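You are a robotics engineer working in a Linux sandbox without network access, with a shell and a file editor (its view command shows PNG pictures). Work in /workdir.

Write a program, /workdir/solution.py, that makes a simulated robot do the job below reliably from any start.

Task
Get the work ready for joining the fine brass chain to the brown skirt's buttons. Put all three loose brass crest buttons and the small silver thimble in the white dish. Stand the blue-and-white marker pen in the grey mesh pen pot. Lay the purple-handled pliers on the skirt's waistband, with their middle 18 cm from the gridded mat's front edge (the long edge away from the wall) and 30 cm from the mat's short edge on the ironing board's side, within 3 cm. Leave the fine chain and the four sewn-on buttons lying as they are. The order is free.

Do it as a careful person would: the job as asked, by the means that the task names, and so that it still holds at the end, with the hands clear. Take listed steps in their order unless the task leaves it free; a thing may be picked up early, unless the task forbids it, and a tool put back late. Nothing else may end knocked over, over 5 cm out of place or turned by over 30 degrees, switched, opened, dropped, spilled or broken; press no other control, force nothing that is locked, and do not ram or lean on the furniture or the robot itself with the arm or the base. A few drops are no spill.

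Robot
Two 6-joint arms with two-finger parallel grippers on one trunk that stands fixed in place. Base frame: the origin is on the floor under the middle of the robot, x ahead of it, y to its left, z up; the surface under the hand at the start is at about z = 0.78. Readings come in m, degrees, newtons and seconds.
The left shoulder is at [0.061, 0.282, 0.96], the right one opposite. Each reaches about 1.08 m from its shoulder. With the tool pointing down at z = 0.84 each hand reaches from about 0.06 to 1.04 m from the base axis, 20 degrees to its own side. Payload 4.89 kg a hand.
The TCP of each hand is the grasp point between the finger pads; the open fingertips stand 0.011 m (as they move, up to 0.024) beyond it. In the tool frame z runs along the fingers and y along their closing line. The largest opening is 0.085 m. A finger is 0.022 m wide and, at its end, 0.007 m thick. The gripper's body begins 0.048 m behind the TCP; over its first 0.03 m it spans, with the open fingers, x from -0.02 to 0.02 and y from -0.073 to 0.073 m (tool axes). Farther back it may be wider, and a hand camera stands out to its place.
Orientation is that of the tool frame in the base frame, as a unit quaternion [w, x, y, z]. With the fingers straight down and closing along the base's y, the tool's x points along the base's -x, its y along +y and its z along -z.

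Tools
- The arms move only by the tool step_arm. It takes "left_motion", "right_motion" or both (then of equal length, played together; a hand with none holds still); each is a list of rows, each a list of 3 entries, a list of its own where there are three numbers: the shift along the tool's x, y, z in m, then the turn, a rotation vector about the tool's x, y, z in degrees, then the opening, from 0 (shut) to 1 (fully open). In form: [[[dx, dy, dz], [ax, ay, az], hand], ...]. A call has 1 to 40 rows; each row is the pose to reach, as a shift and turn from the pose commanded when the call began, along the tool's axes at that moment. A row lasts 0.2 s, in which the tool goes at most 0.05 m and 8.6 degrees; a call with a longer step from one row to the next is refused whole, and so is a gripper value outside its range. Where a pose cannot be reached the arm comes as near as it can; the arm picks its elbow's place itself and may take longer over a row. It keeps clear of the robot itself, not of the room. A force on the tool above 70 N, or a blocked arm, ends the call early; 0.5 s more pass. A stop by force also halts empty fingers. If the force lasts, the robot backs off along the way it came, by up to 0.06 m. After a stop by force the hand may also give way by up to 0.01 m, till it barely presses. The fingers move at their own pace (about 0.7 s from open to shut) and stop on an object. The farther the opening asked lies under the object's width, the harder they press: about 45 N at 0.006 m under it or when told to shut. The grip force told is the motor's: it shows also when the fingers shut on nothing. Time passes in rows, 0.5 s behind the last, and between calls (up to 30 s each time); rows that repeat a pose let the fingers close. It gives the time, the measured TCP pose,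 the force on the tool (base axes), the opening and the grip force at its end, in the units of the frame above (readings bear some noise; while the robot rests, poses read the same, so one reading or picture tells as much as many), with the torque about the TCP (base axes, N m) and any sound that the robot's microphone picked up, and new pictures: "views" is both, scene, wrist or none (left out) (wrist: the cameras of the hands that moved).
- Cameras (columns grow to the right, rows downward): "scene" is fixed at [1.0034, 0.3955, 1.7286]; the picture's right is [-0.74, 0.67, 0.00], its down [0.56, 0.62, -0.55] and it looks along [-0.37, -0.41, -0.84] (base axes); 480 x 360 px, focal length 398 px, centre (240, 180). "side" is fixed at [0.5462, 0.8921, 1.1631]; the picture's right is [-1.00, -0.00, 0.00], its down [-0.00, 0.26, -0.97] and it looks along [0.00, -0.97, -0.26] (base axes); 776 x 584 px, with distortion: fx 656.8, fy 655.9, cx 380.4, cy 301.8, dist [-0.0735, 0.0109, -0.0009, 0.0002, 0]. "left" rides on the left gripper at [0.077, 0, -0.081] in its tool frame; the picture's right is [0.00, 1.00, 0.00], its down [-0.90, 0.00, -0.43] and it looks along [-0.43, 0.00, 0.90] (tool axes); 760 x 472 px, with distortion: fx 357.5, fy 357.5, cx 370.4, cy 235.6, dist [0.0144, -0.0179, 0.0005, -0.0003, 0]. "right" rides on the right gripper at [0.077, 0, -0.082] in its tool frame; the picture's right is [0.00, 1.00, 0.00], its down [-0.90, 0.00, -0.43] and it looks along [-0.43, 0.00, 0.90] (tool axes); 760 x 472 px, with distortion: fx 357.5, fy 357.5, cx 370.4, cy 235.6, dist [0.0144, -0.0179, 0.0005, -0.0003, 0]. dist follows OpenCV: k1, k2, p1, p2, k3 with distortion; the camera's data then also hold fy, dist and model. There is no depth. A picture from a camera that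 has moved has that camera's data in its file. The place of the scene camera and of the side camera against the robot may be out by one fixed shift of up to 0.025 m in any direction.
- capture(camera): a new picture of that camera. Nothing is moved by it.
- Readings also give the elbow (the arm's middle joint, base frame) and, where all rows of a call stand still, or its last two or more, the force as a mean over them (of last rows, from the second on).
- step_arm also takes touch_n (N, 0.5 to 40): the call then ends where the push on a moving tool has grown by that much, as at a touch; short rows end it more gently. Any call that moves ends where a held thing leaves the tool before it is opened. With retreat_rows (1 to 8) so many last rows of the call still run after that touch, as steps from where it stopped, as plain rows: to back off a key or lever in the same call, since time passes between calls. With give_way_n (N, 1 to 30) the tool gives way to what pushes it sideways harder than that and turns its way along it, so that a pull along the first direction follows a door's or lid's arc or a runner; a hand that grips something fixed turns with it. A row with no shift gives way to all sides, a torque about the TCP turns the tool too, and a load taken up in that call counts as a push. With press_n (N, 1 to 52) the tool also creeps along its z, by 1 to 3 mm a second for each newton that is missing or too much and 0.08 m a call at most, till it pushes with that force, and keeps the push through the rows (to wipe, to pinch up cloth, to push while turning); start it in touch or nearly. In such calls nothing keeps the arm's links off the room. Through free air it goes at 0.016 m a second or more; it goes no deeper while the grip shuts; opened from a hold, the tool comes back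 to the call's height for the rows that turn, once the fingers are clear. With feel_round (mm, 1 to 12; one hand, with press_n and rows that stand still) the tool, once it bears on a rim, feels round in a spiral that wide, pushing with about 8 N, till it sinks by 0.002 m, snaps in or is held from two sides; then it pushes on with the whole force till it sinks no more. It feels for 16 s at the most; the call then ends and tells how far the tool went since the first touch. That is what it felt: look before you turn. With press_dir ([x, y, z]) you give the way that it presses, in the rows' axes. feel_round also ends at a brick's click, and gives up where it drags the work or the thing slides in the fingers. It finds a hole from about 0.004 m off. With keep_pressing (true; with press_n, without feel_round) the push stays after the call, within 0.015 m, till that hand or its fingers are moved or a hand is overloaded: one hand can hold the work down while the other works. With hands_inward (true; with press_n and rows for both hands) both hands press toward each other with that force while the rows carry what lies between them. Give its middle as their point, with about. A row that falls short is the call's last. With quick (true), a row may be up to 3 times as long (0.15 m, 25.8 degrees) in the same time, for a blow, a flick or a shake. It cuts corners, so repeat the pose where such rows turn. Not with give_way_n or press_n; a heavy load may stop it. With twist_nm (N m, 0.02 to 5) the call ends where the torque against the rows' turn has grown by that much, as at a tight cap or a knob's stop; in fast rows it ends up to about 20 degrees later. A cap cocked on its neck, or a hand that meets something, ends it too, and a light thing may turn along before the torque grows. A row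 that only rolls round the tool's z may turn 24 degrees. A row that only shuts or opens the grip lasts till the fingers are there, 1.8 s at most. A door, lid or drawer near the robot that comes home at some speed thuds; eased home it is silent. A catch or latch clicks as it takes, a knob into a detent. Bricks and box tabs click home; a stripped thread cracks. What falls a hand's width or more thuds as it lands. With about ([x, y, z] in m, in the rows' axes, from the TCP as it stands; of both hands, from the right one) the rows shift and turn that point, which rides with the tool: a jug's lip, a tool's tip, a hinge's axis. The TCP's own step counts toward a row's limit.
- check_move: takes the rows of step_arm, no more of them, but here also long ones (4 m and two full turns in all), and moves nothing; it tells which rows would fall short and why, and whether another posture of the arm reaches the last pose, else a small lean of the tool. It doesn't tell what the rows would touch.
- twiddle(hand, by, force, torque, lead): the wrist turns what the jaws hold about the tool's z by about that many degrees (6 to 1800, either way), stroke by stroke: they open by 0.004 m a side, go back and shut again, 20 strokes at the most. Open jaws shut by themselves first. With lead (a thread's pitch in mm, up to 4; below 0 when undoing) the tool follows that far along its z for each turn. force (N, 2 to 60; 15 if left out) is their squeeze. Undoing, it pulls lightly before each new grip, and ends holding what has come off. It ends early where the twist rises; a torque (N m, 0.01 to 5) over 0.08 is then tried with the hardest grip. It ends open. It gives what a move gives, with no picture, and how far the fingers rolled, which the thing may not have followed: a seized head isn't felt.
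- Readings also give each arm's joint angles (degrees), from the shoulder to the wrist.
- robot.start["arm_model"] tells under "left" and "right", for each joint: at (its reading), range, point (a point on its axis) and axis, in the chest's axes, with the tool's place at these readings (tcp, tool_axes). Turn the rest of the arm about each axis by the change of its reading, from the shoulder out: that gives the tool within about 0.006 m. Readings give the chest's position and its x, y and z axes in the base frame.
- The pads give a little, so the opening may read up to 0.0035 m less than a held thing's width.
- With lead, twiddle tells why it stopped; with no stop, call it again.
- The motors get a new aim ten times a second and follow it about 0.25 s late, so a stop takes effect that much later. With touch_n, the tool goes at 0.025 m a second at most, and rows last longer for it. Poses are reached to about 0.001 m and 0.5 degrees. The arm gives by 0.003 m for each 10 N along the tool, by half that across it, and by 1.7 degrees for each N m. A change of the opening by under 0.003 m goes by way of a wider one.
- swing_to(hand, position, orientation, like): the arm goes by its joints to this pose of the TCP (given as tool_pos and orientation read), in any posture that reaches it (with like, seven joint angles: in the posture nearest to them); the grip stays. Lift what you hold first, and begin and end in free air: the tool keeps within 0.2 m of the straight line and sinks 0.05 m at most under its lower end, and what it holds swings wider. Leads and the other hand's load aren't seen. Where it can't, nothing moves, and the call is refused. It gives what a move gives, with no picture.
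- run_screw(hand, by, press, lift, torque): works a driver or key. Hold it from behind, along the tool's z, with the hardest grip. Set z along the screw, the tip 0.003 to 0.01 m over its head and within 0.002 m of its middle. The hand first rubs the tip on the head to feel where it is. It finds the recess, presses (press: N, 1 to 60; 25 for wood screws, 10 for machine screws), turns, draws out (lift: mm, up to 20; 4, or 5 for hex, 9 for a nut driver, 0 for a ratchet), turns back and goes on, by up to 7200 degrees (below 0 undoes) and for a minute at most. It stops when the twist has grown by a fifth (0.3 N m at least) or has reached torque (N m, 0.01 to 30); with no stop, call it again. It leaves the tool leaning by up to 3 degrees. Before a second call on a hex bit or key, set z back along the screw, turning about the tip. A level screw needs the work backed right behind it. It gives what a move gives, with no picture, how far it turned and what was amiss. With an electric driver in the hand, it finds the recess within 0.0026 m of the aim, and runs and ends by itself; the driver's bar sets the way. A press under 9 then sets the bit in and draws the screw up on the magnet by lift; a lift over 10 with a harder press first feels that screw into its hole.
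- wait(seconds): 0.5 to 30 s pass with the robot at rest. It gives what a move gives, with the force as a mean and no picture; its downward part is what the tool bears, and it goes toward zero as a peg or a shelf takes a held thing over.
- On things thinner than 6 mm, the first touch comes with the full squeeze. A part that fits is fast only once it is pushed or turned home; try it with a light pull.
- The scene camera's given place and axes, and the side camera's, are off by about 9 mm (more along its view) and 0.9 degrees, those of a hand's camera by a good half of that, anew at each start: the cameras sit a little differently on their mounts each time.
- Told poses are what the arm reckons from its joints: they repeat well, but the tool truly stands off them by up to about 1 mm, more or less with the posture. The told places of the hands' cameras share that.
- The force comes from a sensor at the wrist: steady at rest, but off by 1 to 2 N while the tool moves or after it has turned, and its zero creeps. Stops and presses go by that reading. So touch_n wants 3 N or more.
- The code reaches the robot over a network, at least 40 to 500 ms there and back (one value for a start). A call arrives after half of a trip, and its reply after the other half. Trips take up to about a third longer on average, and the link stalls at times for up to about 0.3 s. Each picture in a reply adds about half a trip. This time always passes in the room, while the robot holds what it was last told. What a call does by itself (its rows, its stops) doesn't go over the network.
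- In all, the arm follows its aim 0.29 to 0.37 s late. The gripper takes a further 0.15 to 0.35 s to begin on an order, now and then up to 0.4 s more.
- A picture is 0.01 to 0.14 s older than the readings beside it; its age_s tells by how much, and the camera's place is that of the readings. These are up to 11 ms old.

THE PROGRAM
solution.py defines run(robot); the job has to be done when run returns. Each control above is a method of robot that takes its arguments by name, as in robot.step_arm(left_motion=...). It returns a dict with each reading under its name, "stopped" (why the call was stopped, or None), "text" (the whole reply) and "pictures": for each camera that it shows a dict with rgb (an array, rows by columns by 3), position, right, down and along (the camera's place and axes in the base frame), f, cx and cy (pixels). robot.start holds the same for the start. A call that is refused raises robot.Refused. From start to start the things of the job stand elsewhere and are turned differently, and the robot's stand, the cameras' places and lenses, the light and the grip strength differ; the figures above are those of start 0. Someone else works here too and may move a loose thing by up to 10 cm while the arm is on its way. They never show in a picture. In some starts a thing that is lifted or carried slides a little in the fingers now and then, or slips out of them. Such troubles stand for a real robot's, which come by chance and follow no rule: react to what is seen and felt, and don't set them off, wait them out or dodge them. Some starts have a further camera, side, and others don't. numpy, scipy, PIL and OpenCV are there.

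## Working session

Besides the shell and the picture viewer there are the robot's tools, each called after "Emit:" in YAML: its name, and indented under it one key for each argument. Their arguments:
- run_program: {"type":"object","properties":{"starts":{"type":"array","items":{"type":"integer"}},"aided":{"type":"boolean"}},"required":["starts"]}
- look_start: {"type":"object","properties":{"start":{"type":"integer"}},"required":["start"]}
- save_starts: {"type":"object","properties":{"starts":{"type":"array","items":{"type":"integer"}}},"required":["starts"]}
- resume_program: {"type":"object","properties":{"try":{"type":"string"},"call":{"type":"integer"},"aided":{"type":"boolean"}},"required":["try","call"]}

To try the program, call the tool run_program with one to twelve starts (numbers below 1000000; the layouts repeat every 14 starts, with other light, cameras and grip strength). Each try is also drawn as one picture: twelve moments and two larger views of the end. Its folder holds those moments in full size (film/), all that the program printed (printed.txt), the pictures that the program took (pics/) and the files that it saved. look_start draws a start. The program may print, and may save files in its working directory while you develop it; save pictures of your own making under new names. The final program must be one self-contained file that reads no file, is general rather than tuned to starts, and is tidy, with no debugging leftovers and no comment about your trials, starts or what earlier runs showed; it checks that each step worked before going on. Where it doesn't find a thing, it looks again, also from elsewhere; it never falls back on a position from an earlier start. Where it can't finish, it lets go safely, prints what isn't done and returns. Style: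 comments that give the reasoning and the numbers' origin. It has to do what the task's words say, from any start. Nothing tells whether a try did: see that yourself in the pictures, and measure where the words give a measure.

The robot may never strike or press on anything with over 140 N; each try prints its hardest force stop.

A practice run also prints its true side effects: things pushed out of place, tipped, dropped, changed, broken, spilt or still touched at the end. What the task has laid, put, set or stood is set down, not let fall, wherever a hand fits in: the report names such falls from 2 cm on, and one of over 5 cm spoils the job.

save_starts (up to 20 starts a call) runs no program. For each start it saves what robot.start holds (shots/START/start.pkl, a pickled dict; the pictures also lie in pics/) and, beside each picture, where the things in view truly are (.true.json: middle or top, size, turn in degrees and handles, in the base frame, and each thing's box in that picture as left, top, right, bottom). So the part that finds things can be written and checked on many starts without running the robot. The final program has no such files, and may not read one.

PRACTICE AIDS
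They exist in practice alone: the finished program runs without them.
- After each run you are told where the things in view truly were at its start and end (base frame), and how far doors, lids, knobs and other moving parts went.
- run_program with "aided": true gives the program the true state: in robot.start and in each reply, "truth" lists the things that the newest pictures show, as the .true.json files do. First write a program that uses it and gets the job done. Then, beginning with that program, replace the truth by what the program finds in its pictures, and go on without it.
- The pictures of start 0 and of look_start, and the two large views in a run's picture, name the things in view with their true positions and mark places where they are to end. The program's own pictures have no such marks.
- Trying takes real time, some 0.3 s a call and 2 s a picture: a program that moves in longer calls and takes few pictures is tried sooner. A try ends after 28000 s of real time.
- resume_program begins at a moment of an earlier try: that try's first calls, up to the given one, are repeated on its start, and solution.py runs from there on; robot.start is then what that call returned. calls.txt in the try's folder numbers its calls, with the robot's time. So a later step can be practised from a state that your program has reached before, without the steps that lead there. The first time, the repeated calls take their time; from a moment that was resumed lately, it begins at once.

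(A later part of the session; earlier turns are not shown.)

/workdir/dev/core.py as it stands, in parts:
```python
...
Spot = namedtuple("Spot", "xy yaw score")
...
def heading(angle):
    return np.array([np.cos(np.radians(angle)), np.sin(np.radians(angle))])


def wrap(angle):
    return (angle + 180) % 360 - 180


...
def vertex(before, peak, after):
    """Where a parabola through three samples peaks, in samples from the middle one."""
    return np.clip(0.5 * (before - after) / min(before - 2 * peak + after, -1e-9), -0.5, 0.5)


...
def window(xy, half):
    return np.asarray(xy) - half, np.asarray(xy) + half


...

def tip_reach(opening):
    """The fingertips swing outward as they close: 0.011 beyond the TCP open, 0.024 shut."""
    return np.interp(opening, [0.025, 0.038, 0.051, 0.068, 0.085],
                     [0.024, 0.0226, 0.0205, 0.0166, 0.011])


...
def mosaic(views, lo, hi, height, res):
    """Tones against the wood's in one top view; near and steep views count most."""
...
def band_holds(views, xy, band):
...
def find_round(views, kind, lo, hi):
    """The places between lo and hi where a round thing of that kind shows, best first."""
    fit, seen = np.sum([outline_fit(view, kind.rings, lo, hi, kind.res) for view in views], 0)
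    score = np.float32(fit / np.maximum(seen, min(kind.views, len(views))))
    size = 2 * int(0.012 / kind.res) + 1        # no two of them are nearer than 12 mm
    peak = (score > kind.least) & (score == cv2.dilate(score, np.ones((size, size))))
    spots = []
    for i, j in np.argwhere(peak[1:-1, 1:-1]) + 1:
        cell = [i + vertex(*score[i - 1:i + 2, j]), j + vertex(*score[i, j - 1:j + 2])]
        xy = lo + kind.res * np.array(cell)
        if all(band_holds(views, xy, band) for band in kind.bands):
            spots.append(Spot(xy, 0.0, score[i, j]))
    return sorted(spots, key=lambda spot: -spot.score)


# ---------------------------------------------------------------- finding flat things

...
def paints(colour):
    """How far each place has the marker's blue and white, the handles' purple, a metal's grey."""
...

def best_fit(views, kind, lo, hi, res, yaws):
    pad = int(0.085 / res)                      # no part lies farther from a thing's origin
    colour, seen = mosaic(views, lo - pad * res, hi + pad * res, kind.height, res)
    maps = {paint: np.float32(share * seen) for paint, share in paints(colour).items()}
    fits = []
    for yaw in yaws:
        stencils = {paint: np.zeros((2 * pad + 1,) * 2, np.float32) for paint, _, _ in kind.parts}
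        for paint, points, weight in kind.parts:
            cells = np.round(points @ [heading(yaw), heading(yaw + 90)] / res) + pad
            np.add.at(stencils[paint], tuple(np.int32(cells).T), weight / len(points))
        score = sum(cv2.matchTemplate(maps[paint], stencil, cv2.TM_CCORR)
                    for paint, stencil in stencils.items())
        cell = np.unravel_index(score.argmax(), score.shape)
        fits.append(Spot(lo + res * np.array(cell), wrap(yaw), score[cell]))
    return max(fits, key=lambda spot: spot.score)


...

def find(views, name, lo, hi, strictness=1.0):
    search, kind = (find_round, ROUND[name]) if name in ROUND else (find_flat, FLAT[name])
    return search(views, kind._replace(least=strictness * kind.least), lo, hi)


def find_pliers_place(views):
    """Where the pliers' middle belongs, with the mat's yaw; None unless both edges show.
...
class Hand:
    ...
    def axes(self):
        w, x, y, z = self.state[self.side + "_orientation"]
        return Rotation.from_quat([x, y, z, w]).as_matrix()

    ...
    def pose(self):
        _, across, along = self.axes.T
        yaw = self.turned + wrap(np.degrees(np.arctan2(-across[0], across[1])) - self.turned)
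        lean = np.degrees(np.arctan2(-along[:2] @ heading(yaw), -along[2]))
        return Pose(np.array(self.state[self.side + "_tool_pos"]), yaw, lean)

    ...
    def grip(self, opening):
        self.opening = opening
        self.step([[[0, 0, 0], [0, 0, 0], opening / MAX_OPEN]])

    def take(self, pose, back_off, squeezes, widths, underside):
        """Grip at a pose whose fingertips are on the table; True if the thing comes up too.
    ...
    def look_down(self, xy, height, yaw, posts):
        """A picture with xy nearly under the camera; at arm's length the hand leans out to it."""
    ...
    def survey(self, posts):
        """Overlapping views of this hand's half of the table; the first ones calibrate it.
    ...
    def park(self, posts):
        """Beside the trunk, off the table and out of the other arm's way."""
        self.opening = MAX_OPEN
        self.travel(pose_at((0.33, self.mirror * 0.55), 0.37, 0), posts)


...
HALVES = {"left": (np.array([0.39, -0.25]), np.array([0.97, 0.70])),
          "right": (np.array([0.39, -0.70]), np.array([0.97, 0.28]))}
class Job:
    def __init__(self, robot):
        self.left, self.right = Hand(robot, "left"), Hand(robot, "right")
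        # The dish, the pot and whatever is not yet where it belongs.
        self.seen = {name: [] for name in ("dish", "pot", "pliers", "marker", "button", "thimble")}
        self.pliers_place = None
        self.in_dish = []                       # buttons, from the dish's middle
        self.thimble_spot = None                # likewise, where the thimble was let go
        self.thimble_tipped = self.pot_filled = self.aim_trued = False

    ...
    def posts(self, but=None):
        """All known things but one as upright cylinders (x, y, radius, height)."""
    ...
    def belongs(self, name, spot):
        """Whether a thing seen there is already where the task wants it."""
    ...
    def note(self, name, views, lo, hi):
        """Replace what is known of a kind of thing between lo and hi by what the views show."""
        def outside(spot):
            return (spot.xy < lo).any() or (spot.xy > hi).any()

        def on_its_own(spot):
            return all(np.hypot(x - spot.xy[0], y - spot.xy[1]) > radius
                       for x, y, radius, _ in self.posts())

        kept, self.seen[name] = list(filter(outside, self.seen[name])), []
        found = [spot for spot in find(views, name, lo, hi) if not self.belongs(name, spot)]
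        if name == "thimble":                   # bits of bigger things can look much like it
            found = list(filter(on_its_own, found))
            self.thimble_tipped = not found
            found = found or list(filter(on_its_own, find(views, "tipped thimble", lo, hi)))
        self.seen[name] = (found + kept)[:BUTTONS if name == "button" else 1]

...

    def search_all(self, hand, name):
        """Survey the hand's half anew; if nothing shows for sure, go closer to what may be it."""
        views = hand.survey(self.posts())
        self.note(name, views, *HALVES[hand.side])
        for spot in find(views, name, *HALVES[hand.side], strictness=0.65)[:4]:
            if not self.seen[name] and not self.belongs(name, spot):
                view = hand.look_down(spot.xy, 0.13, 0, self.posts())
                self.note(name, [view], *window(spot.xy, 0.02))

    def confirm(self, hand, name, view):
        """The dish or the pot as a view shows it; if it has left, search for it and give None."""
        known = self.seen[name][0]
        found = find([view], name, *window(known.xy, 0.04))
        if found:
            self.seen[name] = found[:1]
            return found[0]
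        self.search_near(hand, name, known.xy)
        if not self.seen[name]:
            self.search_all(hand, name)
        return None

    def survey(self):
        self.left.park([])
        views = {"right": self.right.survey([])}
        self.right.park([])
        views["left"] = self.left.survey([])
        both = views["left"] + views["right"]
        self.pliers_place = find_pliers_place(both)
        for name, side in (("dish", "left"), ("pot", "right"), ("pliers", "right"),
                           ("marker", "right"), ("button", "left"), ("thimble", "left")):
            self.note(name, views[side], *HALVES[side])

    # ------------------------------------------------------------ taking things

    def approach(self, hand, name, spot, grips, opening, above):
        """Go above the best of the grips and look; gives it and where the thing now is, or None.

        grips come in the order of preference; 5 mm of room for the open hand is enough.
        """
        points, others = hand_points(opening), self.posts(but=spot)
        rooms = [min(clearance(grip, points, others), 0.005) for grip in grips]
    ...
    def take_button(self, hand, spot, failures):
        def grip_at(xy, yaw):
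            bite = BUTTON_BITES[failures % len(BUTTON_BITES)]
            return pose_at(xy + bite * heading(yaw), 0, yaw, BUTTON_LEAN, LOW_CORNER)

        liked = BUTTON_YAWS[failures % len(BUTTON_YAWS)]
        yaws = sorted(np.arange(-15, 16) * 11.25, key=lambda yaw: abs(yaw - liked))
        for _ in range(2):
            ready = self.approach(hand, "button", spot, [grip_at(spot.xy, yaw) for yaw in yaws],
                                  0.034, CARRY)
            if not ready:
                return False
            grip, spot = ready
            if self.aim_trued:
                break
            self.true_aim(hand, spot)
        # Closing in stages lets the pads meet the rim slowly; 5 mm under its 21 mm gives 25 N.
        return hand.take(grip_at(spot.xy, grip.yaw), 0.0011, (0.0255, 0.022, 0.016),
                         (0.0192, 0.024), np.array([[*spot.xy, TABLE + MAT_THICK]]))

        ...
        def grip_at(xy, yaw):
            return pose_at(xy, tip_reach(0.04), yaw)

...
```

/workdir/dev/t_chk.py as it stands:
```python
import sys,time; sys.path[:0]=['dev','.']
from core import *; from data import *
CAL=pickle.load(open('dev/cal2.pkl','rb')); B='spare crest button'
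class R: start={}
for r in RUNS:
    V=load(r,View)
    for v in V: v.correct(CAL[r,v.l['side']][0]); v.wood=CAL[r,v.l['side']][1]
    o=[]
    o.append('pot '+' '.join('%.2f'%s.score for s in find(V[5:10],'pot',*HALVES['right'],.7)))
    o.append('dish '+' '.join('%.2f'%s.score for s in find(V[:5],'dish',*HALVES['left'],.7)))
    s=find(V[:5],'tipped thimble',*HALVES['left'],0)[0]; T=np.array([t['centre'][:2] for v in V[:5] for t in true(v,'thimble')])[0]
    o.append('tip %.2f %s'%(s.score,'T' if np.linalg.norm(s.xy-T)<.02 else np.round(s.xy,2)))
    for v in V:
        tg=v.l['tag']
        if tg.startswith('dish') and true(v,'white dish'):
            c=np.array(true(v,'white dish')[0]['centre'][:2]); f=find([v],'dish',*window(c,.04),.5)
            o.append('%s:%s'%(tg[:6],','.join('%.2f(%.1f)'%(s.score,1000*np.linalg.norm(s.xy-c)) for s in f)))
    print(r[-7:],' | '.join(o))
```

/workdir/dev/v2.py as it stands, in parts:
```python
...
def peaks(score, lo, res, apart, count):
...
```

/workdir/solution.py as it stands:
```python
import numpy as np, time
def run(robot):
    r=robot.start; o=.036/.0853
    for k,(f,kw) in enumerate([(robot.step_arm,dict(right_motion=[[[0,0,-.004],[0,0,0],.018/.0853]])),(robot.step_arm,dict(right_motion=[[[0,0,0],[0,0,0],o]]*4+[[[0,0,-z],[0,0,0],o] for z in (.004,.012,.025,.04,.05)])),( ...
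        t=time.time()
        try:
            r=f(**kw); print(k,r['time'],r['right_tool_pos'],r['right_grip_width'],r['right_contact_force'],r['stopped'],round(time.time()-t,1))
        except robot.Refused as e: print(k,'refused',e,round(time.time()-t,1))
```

```bash
cd /workdir && python - <<'E'
s=open('dev/core.py').read()
a=s.index('    def search_all(self, hand, name):'); b=s.index('    def confirm(self')
s=s[:a]+'''    def search_all(self, hand, *names):
        """Survey the hand's half; where a thing doesn't show for sure, go closer to what may be it."""
        views = hand.survey(self.posts())
        for name in names:
            self.note(name, views, *HALVES[hand.side])
            doubtful = [] if self.seen[name] else find(views, name, *HALVES[hand.side], 0.65)
            for spot in doubtful[:4]:
                if not self.seen[name] and not self.belongs(name, spot):
                    view = hand.look_down(spot.xy, 0.16, 0, self.posts())
                    self.note(name, [view], *window(spot.xy, 0.02))
        return views

'''+s[b:]
a=s.index('    def survey(self):\n        self.left.park'); b=s.index('    # ------------------------------------------------------------ taking things')
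s=s[:a]+'''    def survey(self):
        self.left.park([])
        views = self.search_all(self.right, "pot", "pliers", "marker")
        self.right.park([])
        views += self.search_all(self.left, "dish", "button", "thimble")
        self.pliers_place = find_pliers_place(views)

'''+s[b:]
a=s.index('def best_fit('); b=s.index('def find(views')
s=s[:a]+'''def flat_fits(views, kind, lo, hi, res, yaws):
    """The places between lo and hi where a flat thing fits better than nearby, best first."""
    pad = int(0.085 / res)                      # no part lies farther from a thing's origin
    colour, seen = mosaic(views, lo - pad * res, hi + pad * res, kind.height, res)
    maps = {paint: np.float32(share * seen) for paint, share in paints(colour).items()}
    scores = []
    for yaw in yaws:
        stencils = {paint: np.zeros((2 * pad + 1,) * 2, np.float32) for paint, _, _ in kind.parts}
        for paint, points, weight in kind.parts:
            cells = np.round(points @ [heading(yaw), heading(yaw + 90)] / res) + pad
            np.add.at(stencils[paint], tuple(np.int32(cells).T), weight / len(points))
        scores.append(sum(cv2.matchTemplate(maps[paint], stencil, cv2.TM_CCORR)
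                          for paint, stencil in stencils.items()))
    score, best = np.max(scores, 0), np.argmax(scores, 0)
    return [Spot(lo + res * np.array([i, j]), wrap(yaws[best[i, j]]), score[i, j])
            for i, j in peaks(score, 0.8 * kind.least, res)]


def find_flat(views, kind, lo, hi):
    """The places between lo and hi where a flat thing of that kind shows, best first."""
    spots = []
    for rough in flat_fits(views, kind, lo, hi, 0.002, range(0, 360, 6))[:8]:
        spots += flat_fits(views, kind, *window(rough.xy, 0.008), 0.001,
                           rough.yaw + np.arange(-6, 7))[:1]
    return sorted((spot for spot in spots if spot.score > kind.least), key=lambda spot: -spot.score)


'''+s[b:]
a=s.index('    size = 2 * int(0.012 / kind.res) + 1'); b=s.index('# ---------------------------------------------------------------- finding flat things')
s=s[:a]+'''    spots = []
    for i, j in peaks(score, kind.least, kind.res):
        cell = [i + vertex(*score[i - 1:i + 2, j]), j + vertex(*score[i, j - 1:j + 2])]
        xy = lo + kind.res * np.array(cell)
        if all(band_holds(views, xy, band) for band in kind.bands):
            spots.append(Spot(xy, 0.0, score[i, j]))
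    return spots


'''+s[b:]
s=s.replace('''def tip_reach(opening):''','''def peaks(score, least, res):
    """The inner cells of a map that beat all within 12 mm (no two things are nearer), best first."""
    size = 2 * int(0.012 / res) + 1
    peak = (score > least) & (score == cv2.dilate(score, np.ones((size, size))))
    return sorted(np.argwhere(peak[1:-1, 1:-1]) + 1, key=lambda cell: -score[tuple(cell)])


def tip_reach(opening):''')
s=s.replace('''            self.thimble_tipped = not found
            found = found or list(filter(on_its_own, find(views, "tipped thimble", lo, hi)))
''','''            self.thimble_tipped = not found and self.thimble_handled
            if self.thimble_tipped:
                found = list(filter(on_its_own, find(views, "tipped thimble", lo, hi)))
''')
s=s.replace("self.thimble_tipped = self.pot_filled = self.aim_trued = False","self.thimble_handled = self.thimble_tipped = self.pot_filled = self.aim_trued = False")
s=s.replace('''        grip, spot = ready
        return hand.take(grip_at(spot.xy, grip.yaw), back_off,''','''        grip, spot = ready
        self.thimble_handled = True
        return hand.take(grip_at(spot.xy, grip.yaw), back_off,''')
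open('dev/core.py','w').write(s)
E
cat > dev/wrap.py <<'E'


# ======================= development wrapper =======================
import json, sys, traceback, time as _time
_LOG, _KNOWN, _EV, _J = [], {}, open('events.txt', 'w'), {}
_N = {'button': 'spare crest button', 'thimble': 'thimble', 'dish': 'white dish', 'pot': 'pen pot', 'marker': 'fabric marker', 'pliers': 'chain-nose pliers'}
_S = dict(t=0, depth=0, short=[], held=None)
def _ev(*a): print('%6.1f' % _S['t'], '  ' * _S['depth'], *a, file=_EV, flush=True)
def _f(x):
    if isinstance(x, Spot): return 'S(%.4f,%.4f,%.0f|%.2f)' % (*x.xy, x.yaw, x.score)
    if isinstance(x, Pose): return 'P(%.4f,%.4f,%.4f,%.0f,%.0f)' % (*x.pos, x.yaw, x.lean)
    if isinstance(x, Hand): return x.side[0]
    if isinstance(x, View): return 'v%d' % x.i
    if isinstance(x, (list, tuple)): return '[' + ' '.join(map(_f, x[:4])) + ('..' if len(x) > 4 else '') + ']'
    if isinstance(x, np.ndarray): return str(np.round(x, 4)) if x.size < 7 else 'arr'
    if isinstance(x, float): return '%.4g' % x
    return getattr(x, '__name__', str(x))
def _trace(cls, name):
    old = getattr(cls, name)
    def new(self, *a, **k):
        _ev(name, *map(_f, a)); _S['depth'] += 1
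        try: r = old(self, *a, **k)
        finally: _S['depth'] -= 1
        _ev(' ->', name, _f(r), _f(self.seen[a[0]]) if name == 'note' else ('w=%.4f' % self.width if cls is Hand else ''))
        code = {'take': 'g', 'search_near': 'near', 'search_all': 'ALL', 'put_back': 'back'}.get(name) or (name.split('_')[-1][:3] if name.startswith('put_') else name[:3].upper() + '?' if name.endswith('_done') else None)
        if code: _S['short'].append(code + ('' if name.startswith('search') or name == 'put_back' else '+' if r else '-'))
        return r
    new.__name__ = name; setattr(cls, name, new)
for _n in 'note search_near search_all confirm approach true_aim take_button take_thimble take_pliers take_marker put_in_dish put_pliers put_marker put_back look_in_dish buttons_done thimble_done pliers_done marker_done'.split(): _trace(Job, _n)
for _n in 'take set_down release park'.split(): _trace(Hand, _n)
def _watch(truth, tcp=None):
    for n in _N.values():
        T = [t for t in truth if t['name'] == n]
        K = _KNOWN.setdefault(n, [])
        free = list(range(len(K))); d = lambda a, b: np.linalg.norm(np.subtract(a['centre'], b['centre']))
        for t in sorted(T, key=lambda t: min([d(t, o) for o in K] + [9])):
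            if len(K) < (3 if 'button' in n else 1) and (not free or min(d(t, K[i]) for i in free) > .01): K.append(t); continue
            if not free: continue
            i = min(free, key=lambda i: d(t, K[i])); free.remove(i)
            near = tcp is not None and min(np.linalg.norm(tcp - x['centre']) for x in (t, K[i])) < .07
            if d(t, K[i]) > .006 and not (near and _S['held']): _ev('MOVED', n, K[i]['centre'], '->', t['centre'], t.get('yaw'), t.get('tilt'))
            if d(t, K[i]) > .03 and not near and not _S['held']: _S['short'].append('!' + n.split()[-1])
            K[i] = t
_find = find
def find(views, name, lo, hi, strictness=1.0):
    r = _find(views, name, lo, hi, strictness); K = _KNOWN.get(_N.get(name.split()[-1]), [])
    e = lambda s: min([(np.linalg.norm(s.xy - t['centre'][:2]), np.round((s.xy - t['centre'][:2]) * 1000, 1).tolist()) for t in K] + [(9, '')])[1]
    _ev('find', name, _f(views[-1]), len(views), *['%s%s' % (_f(s), e(s)) for s in r[:5]]); return r
_step = Hand.step
def _step2(self, rows, **o):
    t0 = _time.time(); r = _step(self, rows, **o); _S['t'] = self.state['time']; _S['held'] = self.load is not None
    if r and 'as much as was asked' not in r: _ev('STOP', r[:90], _f(self.pose)); _S['short'].append('STOP(%s)' % r[:22])
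    elif r: _ev('touch', _f(self.pose))
    for l in self.state['text'].split('\n'):
        if 'sound' in l.lower(): _ev(l)
    if _time.time() - t0 > 15: _ev('slow call', round(_time.time() - t0))
    if self.state.get('truth'): _watch(self.state['truth'], self.pose.pos)
    return r
Hand.step = _step2
_travel = Hand.travel
def _travel2(self, goal, posts):
    r = _travel(self, goal, posts)
    if not r: _ev('travel failed', _f(goal), _f(self.pose), 'w=%.4f' % self.width); _S['short'].append('drop' if self.dropped else 'SHORT')
    return r
Hand.travel = _travel2
class _Rob:
    def __init__(s, r): s._r = r
    def __getattr__(s, n): return getattr(s._r, n)
    def capture(s, camera): _S['cap'] = s._r.capture(camera=camera); return _S['cap']
_look = Hand.look
def _look2(self):
    v = _look(self); c = _S['cap']; P = c['pictures'][self.side]; v.i = k = len(_LOG); truth = c.get('truth') or []
    _watch(truth, self.pose.pos)
    tag = '<'.join([f.name for f in traceback.extract_stack()[::-1] if f.name not in ('new', '_look2', '<listcomp>', 'look_down')][:3])
    cv2.imwrite('d%03d.png' % k, P['rgb'][..., ::-1])
    _LOG.append(dict(tag=tag, side=self.side, tcp=self.pose.pos.tolist(), R=self.axes.tolist(), w=self.width, held=self.load is not None, truth=truth,
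        mount=None if self.mount is None else self.mount.tolist(), wood=None if self.wood is None else self.wood.tolist(), cam={a: np.asarray(b).tolist() for a, b in P.items() if a not in ('rgb', 'model')}))
    json.dump(_LOG, open('log.json', 'w')); return v
Hand.look = _look2
_run = run
def run(robot):
    _watch(robot.start.get('truth') or [])
    try: _run(_Rob(robot))
    finally: print(*_S['short'], 't=%.0f' % _S['t'])
E
cat > mk.sh <<'E'
#!/bin/sh
cd /workdir && cat dev/core.py dev/wrap.py "$@" > solution.py && python -m py_compile solution.py && wc -l solution.py
E
chmod +x mk.sh; ./mk.sh; python dev/t_chk.py | cut -c1-90 | head -4
```

```text
1173 solution.py
_start1 pot 0.74 0.34 | dish 0.91 | tip 0.86 [ 0.48 -0.11] | dish:0.86(1.8) | dish:0.87(2.
_start6 pot 0.72 0.36 0.34 | dish 0.94 | tip 0.87 [ 0.66 -0.01] | dish:0.92(2.6) | dish:0.
_start2 pot 0.70 0.34 | dish 0.92 | tip 0.86 [ 0.63 -0.15] | dish:0.70(1.4) | dish:0.68(1.
_start3 pot 0.77 | dish 0.89 | tip 0.86 [ 0.64 -0.12] | dish:0.70(1.5) | dish:0.72(1.5) | 
```

Emit:
run_program:
  starts: [20,21]
  aided: true

```text
start 20: the program ran to its end; ended at 793 s after 447 calls; force stops 0; side effects: spare button on the floor; picture: runs/017_start20/film.png
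truly, at the start (base frame, m): spare crest button middle [0.78, 0.3, 0.785], turned -70.0 degrees; white dish middle [0.51, 0.174, 0.79], turned 8.0 degrees; spare crest button middle [0.765, 0.26, 0.785], turned 40.0 degrees; spare crest button middle [0.835, 0.31, 0.785], turned -150.0 degrees; thimble middle [0.686, 0.216, 0.791], turned 40.0 degrees; fabric marker middle [0.608, 0.03, 0.789], turned 146.0 degrees; pen pot middle [0.634, -0.156, 0.829], turned -80.0 degrees; chain-nose pliers middle [0.603, -0.045, 0.784], turned 0.0 degrees; gathered skirt middle [0.992, -0.105, 0.786], its own corners [[0.848, 0.048, 0.789], [0.864, -0.262, 0.788], [1.247, -0.377, 0.783], [1.24, 0.155, 0.783]], 100% lying open; fine brass chain middle [0.918, -0.038, 0.788]; chain-nose pliers grip middle [0.601, -0.024, 0.783], turned to 17.0 degrees (shut 17.0, open 0.0)
truly, at the end (base frame, m): spare crest button middle [-0.538, 0.512, 0.011], turned 174.0 degrees; white dish middle [0.51, 0.174, 0.79], turned 8.0 degrees; spare crest button middle [0.511, 0.189, 0.787], turned 126.0 degrees; spare crest button middle [0.508, 0.158, 0.787], turned 122.0 degrees; thimble middle [0.493, 0.175, 0.795], turned 41.0 degrees; fabric marker middle [0.655, -0.159, 0.852], turned -5.0 degrees; pen pot middle [0.634, -0.156, 0.829], turned -80.0 degrees; chain-nose pliers middle [0.902, -0.25, 0.788], turned -80.0 degrees; gathered skirt middle [0.992, -0.105, 0.786], its own corners [[0.848, 0.048, 0.789], [0.864, -0.262, 0.786], [1.247, -0.377, 0.783], [1.24, 0.155, 0.783]], 100% lying open; fine brass chain middle [0.918, -0.038, 0.788]
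truly, parts that move: chain-nose pliers grip turns from 17 (shut) to 0 (open) degrees: 17 at the start, -0 to 17 on the way, 17 at the end; ring side turns from 0 (shut) to -30 (open) degrees: 0 at the start, 0 to 0 on the way, 0 at the end; ring side turns from 0 (shut) to -30 (open) degrees: -0 at the start, -0 to -0 on the way, -0 at the end; ring side turns from 0 (shut) to -30 (open) degrees: 0 at the start, 0 to 0 on the way, 0 at the end; ring side turns from 0 (shut) to -30 (open) degrees: 0 at the start, 0 to 0 on the way, 0 at the end; ring side turns from 0 (shut) to -30 (open) degrees: -0 at the start, -0 to -0 on the way, -0 at the end; ring side turns from 0 (shut) to -30 (open) degrees: 0 at the start, 0 to 0 on the way, 0 at the end
Not done, or not seen to be done: all three loose buttons in the dish
Not done, or not seen to be done: the marker in the pen pot
ALL ALL g- g+ dis+ STOP(stopped in row 1 (left) g- g- g+ STOP(stopped in row 10 (lef) drop dis- back !button !button near g+ dis+ BUT?- ALL BUT?- ALL BUT?- g+ dis+ THI?+ g+ pli+ PLI?+ g+ mar+ MAR?- ALL MAR?- ALL MAR?- MAR?- ALL MAR?- ALL MAR?- SHORT PLI?+ THI?+ BUT?- ALL BUT?- ALL BUT?- t=793

start 21: the program ran to its end; ended at 604 s after 365 calls; force stops 0; side effects: none; picture: runs/017_start21/film.png
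truly, at the start (base frame, m): spare crest button middle [0.73, 0.25, 0.785], turned -70.0 degrees; white dish middle [0.532, 0.408, 0.79], turned -20.0 degrees; spare crest button middle [0.715, 0.21, 0.785], turned 40.0 degrees; spare crest button middle [0.785, 0.26, 0.785], turned -150.0 degrees; thimble middle [0.531, 0.496, 0.791], turned -155.0 degrees; fabric marker middle [0.472, 0.057, 0.789], turned 163.0 degrees; pen pot middle [0.513, -0.375, 0.829], turned -6.0 degrees; chain-nose pliers middle [0.603, -0.018, 0.784], turned 0.0 degrees; gathered skirt middle [0.942, -0.155, 0.786], its own corners [[0.798, -0.002, 0.789], [0.814, -0.311, 0.788], [1.197, -0.427, 0.783], [1.19, 0.106, 0.783]], 100% lying open; fine brass chain middle [0.868, -0.088, 0.788]; thread spool middle [0.87, 0.405, 0.801], turned -90.0 degrees; chain-nose pliers grip middle [0.601, 0.003, 0.783], turned to 17.0 degrees (shut 17.0, open 0.0); notebook middle [0.82, 0.57, 0.786], turned -84.0 degrees; thread spool middle [0.93, 0.41, 0.801], turned -90.0 degrees
truly, at the end (base frame, m): spare crest button middle [0.531, 0.422, 0.787], turned -33.0 degrees; white dish middle [0.531, 0.407, 0.79], turned -21.0 degrees; spare crest button middle [0.531, 0.392, 0.787], turned -15.0 degrees; spare crest button middle [0.515, 0.405, 0.787], turned -59.0 degrees; thimble middle [0.546, 0.407, 0.795], turned -111.0 degrees; fabric marker middle [0.534, -0.375, 0.851], turned 3.0 degrees; pen pot middle [0.513, -0.375, 0.829], turned -6.0 degrees; chain-nose pliers middle [0.852, -0.299, 0.788], turned -79.0 degrees; gathered skirt middle [0.942, -0.155, 0.786], its own corners [[0.798, -0.002, 0.789], [0.814, -0.312, 0.786], [1.197, -0.427, 0.783], [1.19, 0.106, 0.783]], 100%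 lying open; fine brass chain middle [0.868, -0.088, 0.788]
truly, parts that move: chain-nose pliers grip turns from 17 (shut) to 0 (open) degrees: 17 at the start, -0 to 17 on the way, 16.1 at the end; ring side turns from 0 (shut) to -30 (open) degrees: 0 at the start, 0 to 0 on the way, 0 at the end; ring side turns from 0 (shut) to -30 (open) degrees: -0 at the start, -0 to -0 on the way, -0 at the end; ring side turns from 0 (shut) to -30 (open) degrees: -0 at the start, -0 to -0 on the way, -0 at the end
Not done, or not seen to be done: the marker in the pen pot
ALL ALL g- STOP(stopped in row 1 (left) g- g+ dis+ g- g+ dis+ g+ dis+ BUT?+ g+ dis+ THI?+ g+ pli+ PLI?+ !marker near g+ mar+ MAR?- ALL MAR?- ALL MAR?- MAR?- ALL MAR?- ALL MAR?- PLI?+ THI?+ BUT?+ t=604
```

```bash
cd /workdir && grep -n "" runs/017_start20/events.txt | sed -n 1,130p | cut -c1-230
```

```text
1:   0.0  park []
2:   4.4   -> park None w=0.0853
3:   4.4  search_all r pot pliers marker
4:  35.3    note pot [v0 v1 v2 v3..] [ 0.39 -0.7 ] [0.97 0.28]
5:  35.3      find pot v6 7 S(0.6341,-0.1561,0|0.71)[0.1, -0.1]
6:  35.3     -> note None [S(0.6341,-0.1561,0|0.71)]
7:  35.3    note pliers [v0 v1 v2 v3..] [ 0.39 -0.7 ] [0.97 0.28]
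8:  35.3      find pliers v6 7 S(0.6250,-0.0420,-10|0.84)[22.0, 3.0]
9:  35.3     -> note None [S(0.6250,-0.0420,-10|0.84)]
10:  35.3    note marker [v0 v1 v2 v3..] [ 0.39 -0.7 ] [0.97 0.28]
11:  35.3      find marker v6 7 S(0.6060,0.0290,144|0.98)[-2.0, -1.0]
12:  35.3     -> note None [S(0.6060,0.0290,144|0.98)]
13:  35.3   -> search_all [v0 v1 v2 v3..] 
14:  35.3  park []
15:  54.2   -> park None w=0.0853
16:  54.2  search_all l dish button thimble
17:  85.8    note dish [v7 v8 v9 v10..] [ 0.39 -0.25] [0.97 0.7 ]
18:  85.8      find dish v13 7 S(0.5094,0.1751,0|0.95)[-0.6, 1.1]
19:  85.8     -> note None [S(0.5094,0.1751,0|0.95)]
20:  85.8    note button [v7 v8 v9 v10..] [ 0.39 -0.25] [0.97 0.7 ]
21:  85.8      find button v13 7 S(0.7658,0.2589,0|0.59)[0.8, -1.1] S(0.7808,0.2996,0|0.57)[0.8, -0.4] S(0.8356,0.3099,0|0.54)[0.6, -0.1]
22:  85.8     -> note None [S(0.7658,0.2589,0|0.59) S(0.7808,0.2996,0|0.57) S(0.8356,0.3099,0|0.54)]
23:  85.8    note thimble [v7 v8 v9 v10..] [ 0.39 -0.25] [0.97 0.7 ]
24:  85.8      find thimble v13 7 S(0.6860,0.2161,0|0.49)[-0.0, 0.1]
25:  85.8     -> note None [S(0.6860,0.2161,0|0.49)]
26:  85.8   -> search_all [v7 v8 v9 v10..] 
27:  85.8  take_button l S(0.7658,0.2589,0|0.59) 0
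28:  85.8    approach l button S(0.7658,0.2589,0|0.59) [P(0.7598,0.2589,0.8055,0,10) P(0.7599,0.2601,0.8055,-11,10) P(0.7599,0.2578,0.8055,11,10) P(0.7602,0.2612,0.8055,-22,10)..] 0.034 0.03
29: 117.5      find button v14 1 S(0.7655,0.2604,0|0.48)[0.5, 0.4]
30: 117.5     -> approach [P(0.7598,0.2589,0.8055,0,10) S(0.7655,0.2604,0|0.48)] 
31: 117.5    true_aim l S(0.7655,0.2604,0|0.48)
32: 121.2      find button v15 1 S(0.7654,0.2595,0|0.48)[0.4, -0.5]
33: 127.3      find button v16 1 S(0.7667,0.2591,0|0.58)[1.7, -0.9]
34: 131.0      find button v17 1 S(0.7655,0.2605,0|0.47)[0.5, 0.5]
35: 131.0     -> true_aim None 
36: 131.0    approach l button S(0.7655,0.2604,0|0.48) [P(0.7595,0.2604,0.8055,0,10) P(0.7596,0.2616,0.8055,-11,10) P(0.7596,0.2593,0.8055,11,10) P(0.7600,0.2627,0.8055,-22,10)..] 0.034 0.03
37: 132.4      find button v18 1 S(0.7654,0.2608,0|0.48)[0.4, 0.8]
38: 132.4     -> approach [P(0.7595,0.2604,0.8055,0,10) S(0.7654,0.2608,0|0.48)] 
39: 132.4    take P(0.7594,0.2608,0.8055,0,10) 0.0011 [0.0255 0.022 0.016] [0.0192 0.024] [[0.7654 0.2608 0.782 ]]
40: 135.9      touch P(0.7595,0.2605,0.8073,0,10)
41: 145.2     -> take False w=0.0343
42: 145.2   -> take_button False 
43: 145.2  take_button l S(0.7654,0.2608,0|0.48) 1
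44: 145.2    approach l button S(0.7654,0.2608,0|0.48) [P(0.7605,0.2641,0.8055,-34,10) P(0.7612,0.2650,0.8055,-45,10) P(0.7599,0.2630,0.8055,-22,10) P(0.7621,0.2657,0.8055,-56,10)..] 0.034 0.03
45: 147.3      find button v19 1 S(0.7655,0.2583,0|0.44)[0.5, 0.3]
46: 147.3     -> approach [P(0.7594,0.2608,0.8055,0,10) S(0.7655,0.2583,0|0.44)] 
47: 147.3    take P(0.7595,0.2583,0.8055,0,10) 0.0011 [0.0255 0.022 0.016] [0.0192 0.024] [[0.7655 0.2583 0.782 ]]
48: 150.8      touch P(0.7603,0.2583,0.8073,0,10)
49: 158.1     -> take True w=0.0208
50: 158.1   -> take_button True 
51: 158.1  put_in_dish l button
52: 164.5    confirm l dish v20
53: 164.5      find dish v20 1 S(0.5098,0.1736,0|0.63)[-0.2, -0.4]
54: 164.5     -> confirm S(0.5098,0.1736,0|0.63) 
55: 164.5    set_down P(0.5100,0.1842,0.8153,90,10)
56: 167.6      release 0.05
57: 170.9       -> release None w=0.0276
58: 170.9     -> set_down True w=0.0276
59: 170.9    look_in_dish l
60: 173.9      confirm l dish v21
61: 173.9        find dish v21 1 S(0.5095,0.1742,0|0.94)[-0.5, 0.2]
62: 173.9       -> confirm S(0.5095,0.1742,0|0.94) 
63: 173.9      find button v21 1 S(0.5111,0.1902,0|0.51)[0.1, 1.2]
64: 173.9     -> look_in_dish v21 
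65: 173.9   -> put_in_dish True 
66: 173.9  take_button l S(0.7808,0.2996,0|0.57) 0
67: 173.9    approach l button S(0.7808,0.2996,0|0.57) [P(0.7748,0.2996,0.8055,0,10) P(0.7749,0.3008,0.8055,-11,10) P(0.7749,0.2985,0.8055,11,10) P(0.7753,0.3019,0.8055,-22,10)..] 0.034 0.03
68: 182.4      find button v22 1 S(0.7806,0.2997,0|0.61)[0.6, -0.3]
69: 182.4     -> approach [P(0.7748,0.2996,0.8055,0,10) S(0.7806,0.2997,0|0.61)] 
70: 182.4    take P(0.7746,0.2997,0.8055,0,10) 0.0011 [0.0255 0.022 0.016] [0.0192 0.024] [[0.7806 0.2997 0.782 ]]
71: 185.7      touch P(0.7746,0.2994,0.8074,-0,10)
72: 191.3      STOP stopped in row 1 (left hand): the held thing left the tool; the commanded pose is now the  P(0.7749,0.2998,0.8104,0,10)
73: 193.9     -> take False w=0.0343
74: 193.9   -> take_button False 
75: 193.9  take_button l S(0.7806,0.2997,0|0.61) 1
76: 193.9    approach l button S(0.7806,0.2997,0|0.61) [P(0.7756,0.3030,0.8055,-34,10) P(0.7763,0.3039,0.8055,-45,10) P(0.7751,0.3020,0.8055,-22,10) P(0.7773,0.3047,0.8055,-56,10)..] 0.034 0.03
77: 197.3      find button v23 1 S(0.7796,0.2951,0|0.56)[-0.4, -0.9]
78: 197.3     -> approach [P(0.7756,0.3030,0.8055,-34,10) S(0.7796,0.2951,0|0.56)] 
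79: 197.3    take P(0.7747,0.2984,0.8055,-34,10) 0.0011 [0.0255 0.022 0.016] [0.0192 0.024] [[0.7796 0.2951 0.782 ]]
80: 200.7      touch P(0.7744,0.2980,0.8073,-34,10)
81: 210.0     -> take False w=0.0335
82: 210.0   -> take_button False 
83: 210.0  take_button l S(0.7796,0.2951,0|0.56) 2
84: 210.0    approach l button S(0.7796,0.2951,0|0.56) [P(0.7751,0.2920,0.8055,34,10) P(0.7758,0.2912,0.8055,45,10) P(0.7746,0.2930,0.8055,22,10) P(0.7766,0.2905,0.8055,56,10)..] 0.034 0.03
85: 214.5      find button v24 1 S(0.7810,0.2978,0|0.59)[0.0, 0.8]
86: 214.5     -> approach [P(0.7751,0.2920,0.8055,34,10) S(0.7810,0.2978,0|0.59)] 
87: 214.5    take P(0.7765,0.2947,0.8055,34,10) 0.0011 [0.0255 0.022 0.016] [0.0192 0.024] [[0.781  0.2978 0.782 ]]
88: 217.9      touch P(0.7768,0.2944,0.8075,34,10)
89: 225.3     -> take True w=0.0203
90: 225.3   -> take_button True 
91: 225.3  put_in_dish l button
92: 229.0    STOP stopped in row 10 (left hand): the held thing left the tool; the commanded pose is now the P(0.7140,0.2644,0.8455,5,10)
93: 229.0    MOVED spare crest button [0.781, 0.297, 0.824] -> [0.473, 0.334, 0.79] -3.0 69
94: 229.0    travel failed P(0.5087,0.1637,0.8366,-90,10) P(0.7140,0.2644,0.8455,5,10) w=0.0164
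95: 229.0   -> put_in_dish False 
96: 229.0  put_back l
97: 229.0   -> put_back None 
98: 229.0  search_near l button [0.714  0.2644]
99: 230.9    MOVED spare crest button [0.473, 0.334, 0.79] -> [-0.083, 0.421, 0.011] 163.0 90
100: 234.7    MOVED spare crest button [-0.083, 0.421, 0.011] -> [-0.528, 0.511, 0.011] 175.0 90
101: 238.6    MOVED spare crest button [-0.531, 0.512, 0.011] -> [-0.538, 0.512, 0.011] 174.0 90
102: 242.5    note button [v25 v26 v27] [0.564  0.1144] [0.864  0.4144]
103: 242.5      find button v27 3 S(0.8349,0.3102,0|0.49)[-0.1, 0.2]
104: 242.5     -> note None [S(0.8349,0.3102,0|0.49)]
105: 242.5   -> search_near None 
106: 242.5  take_button l S(0.8349,0.3102,0|0.49) 0
107: 242.5    approach l button S(0.8349,0.3102,0|0.49) [P(0.8289,0.3102,0.8055,0,10) P(0.8290,0.3114,0.8055,-11,10) P(0.8290,0.3091,0.8055,11,10) P(0.8294,0.3125,0.8055,-22,10)..] 0.034 0.03
108: 248.8      find button v28 1 S(0.8356,0.3104,0|0.44)[0.6, 0.4]
109: 248.8     -> approach [P(0.8289,0.3102,0.8055,0,10) S(0.8356,0.3104,0|0.44)] 
110: 248.8    take P(0.8297,0.3104,0.8055,0,10) 0.0011 [0.0255 0.022 0.016] [0.0192 0.024] [[0.8356 0.3104 0.782 ]]
111: 252.3      touch P(0.8296,0.3105,0.8073,0,10)
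112: 260.1     -> take True w=0.0208
113: 260.1   -> take_button True 
114: 260.1  put_in_dish l button
115: 267.5    confirm l dish v29
116: 267.5      find dish v29 1 S(0.5082,0.1738,0|0.65)[-1.8, -0.2]
117: 267.5     -> confirm S(0.5082,0.1738,0|0.65) 
118: 267.5    set_down P(0.5085,0.1634,0.8153,-90,10)
119: 270.9      release 0.05
120: 274.2       -> release None w=0.0276
121: 274.2     -> set_down True w=0.0276
122: 274.2    look_in_dish l
123: 277.2      confirm l dish v30
124: 277.2        find dish v30 1 S(0.5089,0.1740,0|0.97)[-1.1, -0.0]
125: 277.2       -> confirm S(0.5089,0.1740,0|0.97) 
126: 277.2      find button v30 1 S(0.5108,0.1881,0|0.60)[-0.2, -0.9] S(0.5080,0.1565,0|0.49)[-0.0, -1.5]
127: 277.2     -> look_in_dish v30 
128: 277.2   -> put_in_dish True 
129: 277.2  buttons_done l
130: 277.2    look_in_dish l
```

View /workdir/runs/017_start20/film.png

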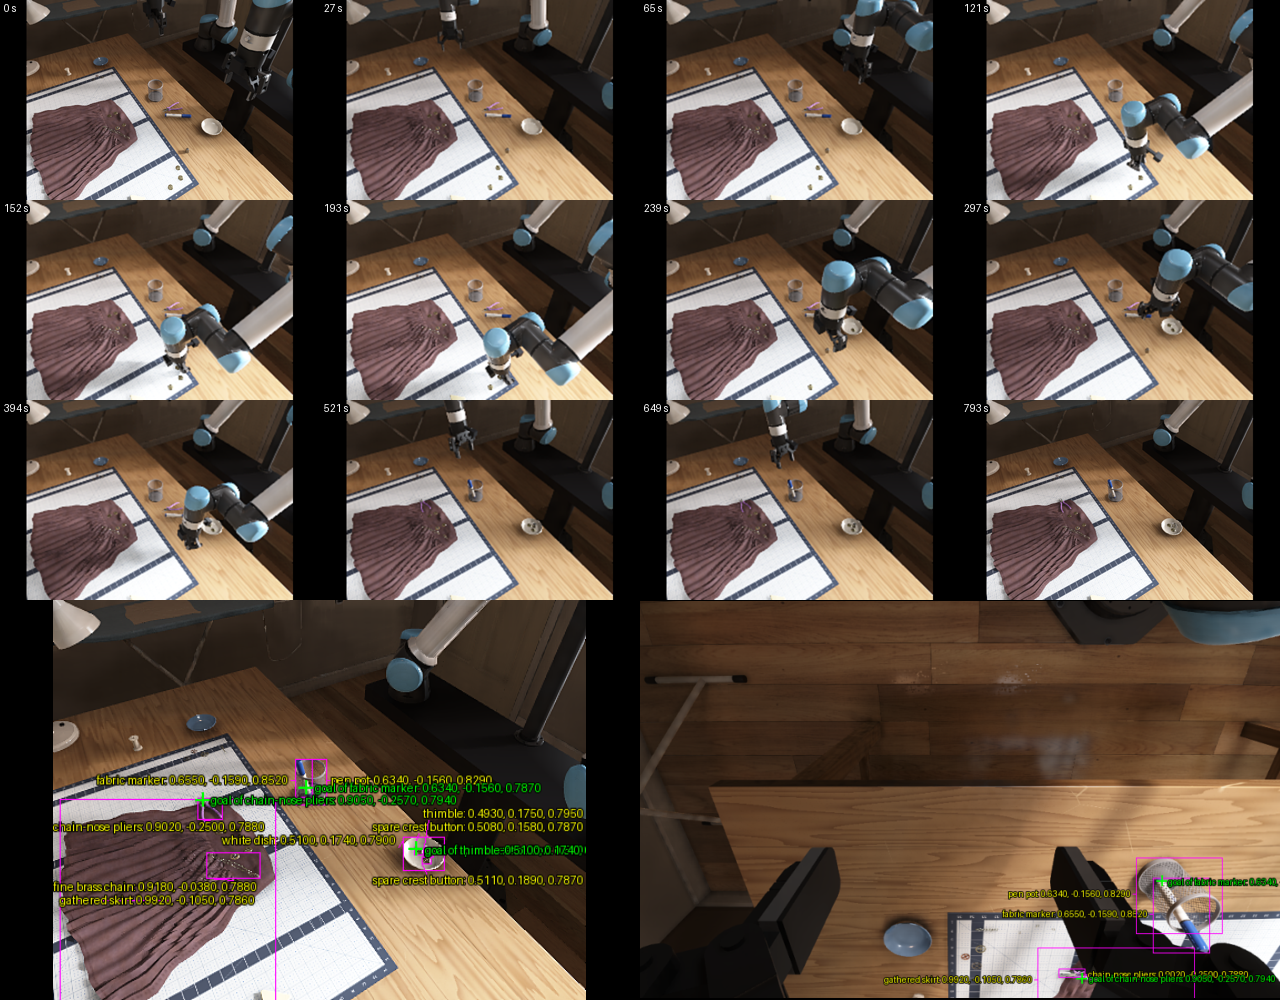

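```bash
cd /workdir && grep -n -A32 "take_marker r" runs/017_start20/events.txt | cut -c1-200 | head -60; grep -n "travel failed" runs/017_start2*/events.txt; grep -n "take True\|take False\|STOP\|MOVED" runs/017_start21/events.txt | cut -c1-200; awk '$0 ~ / 2(1[0-9]|2[0-9])\./' runs/017_start20/calls.txt | cut -c1-150 | head -20; head -3 runs/017_start20/calls.txt
```

```text
211: 456.8  take_marker r S(0.6060,0.0290,144|0.98) 0
212- 456.8    approach r marker S(0.6060,0.0290,144|0.98) [P(0.5611,0.0616,0.8047,144,30) P(0.5611,0.0616,0.8047,-216,30) P(0.6509,-0.0036,0.8047,-36,30)] 0.04 0.04
213- 465.6      find marker v53 1 S(0.6100,0.0270,147|0.97)[2.0, -3.0]
214- 465.6     -> approach [P(0.5611,0.0616,0.8047,144,30) S(0.6100,0.0270,147|0.97)] 
215- 465.6    take P(0.5635,0.0572,0.8047,147,30) 0.0028 [0] [0.012 0.026] arr
216- 469.1      touch P(0.5642,0.0573,0.8050,147,30)
217- 472.9     -> take True w=0.0200
218- 472.9   -> take_marker True 
219- 472.9  put_marker r marker
220- 482.6    confirm r pot v54
221- 482.6      find pot v54 1 S(0.6340,-0.1575,0|0.77)[0.0, -1.5]
222- 482.6     -> confirm S(0.6340,-0.1575,0|0.77) 
223- 493.9    touch P(0.6416,-0.1566,0.9075,-0,-48)
224- 493.9    slow call 17
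225- 493.9    release 0.08
226- 497.5     -> release None w=0.0447
227- 497.5   -> put_marker True 
228- 497.5  marker_done r
229- 501.8    confirm r pot v55
230- 501.8      find pot v55 1 S(0.6335,-0.1560,0|0.75)[-0.5, 0.0]
231- 501.8     -> confirm S(0.6335,-0.1560,0|0.75) 
232- 501.8    find marker v55 1 S(0.6405,-0.1570,-5|0.63)[-14.5, 2.0]
233- 505.6    confirm r pot v56
234- 505.6      find pot v56 1 S(0.6342,-0.1574,0|0.68)[0.2, -1.4]
235- 505.6     -> confirm S(0.6342,-0.1574,0|0.68) 
236- 505.6    find marker v56 1 S(0.6402,-0.1554,2|0.61)[-14.8, 3.6]
237- 505.6   -> marker_done False 
238- 505.6  search_all r marker
239- 537.6    note marker [v57 v58 v59 v60..] [ 0.39 -0.7 ] [0.97 0.28]
240- 537.6      find marker v63 7
241- 537.6     -> note None []
242- 537.6    find marker v63 7
243- 537.6   -> search_all [v57 v58 v59 v60..] 
runs/017_start20/events.txt:94: 229.0    travel failed P(0.5087,0.1637,0.8366,-90,10) P(0.7140,0.2644,0.8455,5,10) w=0.0164
runs/017_start20/events.txt:313: 676.5    travel failed P(0.9400,-0.2560,0.9600,0,0) P(0.9345,-0.2547,0.9660,1,-0) w=0.0848
41: 140.7     -> take False w=0.0340
49: 151.4      STOP stopped in row 1 (left hand): the held thing left the tool; the commanded pose is now the  P(0.7255,0.2526,0.8102,-45,10)
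50: 153.7     -> take False w=0.0340
58: 168.7     -> take True w=0.0207
81: 202.6     -> take False w=0.0340
89: 216.5     -> take True w=0.0207
112: 249.4     -> take True w=0.0207
120: 261.1        MOVED spare crest button [0.516, 0.406, 0.793] -> [0.515, 0.405, 0.787] -59.0 176
144: 281.1     -> take True w=0.0160
171: 315.6     -> take True w=0.0253
186: 348.2      MOVED fabric marker [0.472, 0.057, 0.789] -> [0.468, 0.122, 0.788] 156.0 52
201: 381.9     -> take True w=0.0177
113 210.0 s step_arm
114 210.1 s check_move
115 213.5 s step_arm
116 214.5 s step_arm
117 214.7 s capture
118 215.8 s step_arm
119 217.9 s step_arm
120 218.9 s step_arm
121 220.1 s step_arm
122 221.8 s step_arm
123 223.9 s step_arm
124 225.3 s step_arm
125 226.5 s step_arm
126 229.0 s step_arm
127 229.1 s check_move
1 3.4 s step_arm
2 4.4 s step_arm
3 7.4 s step_arm
```

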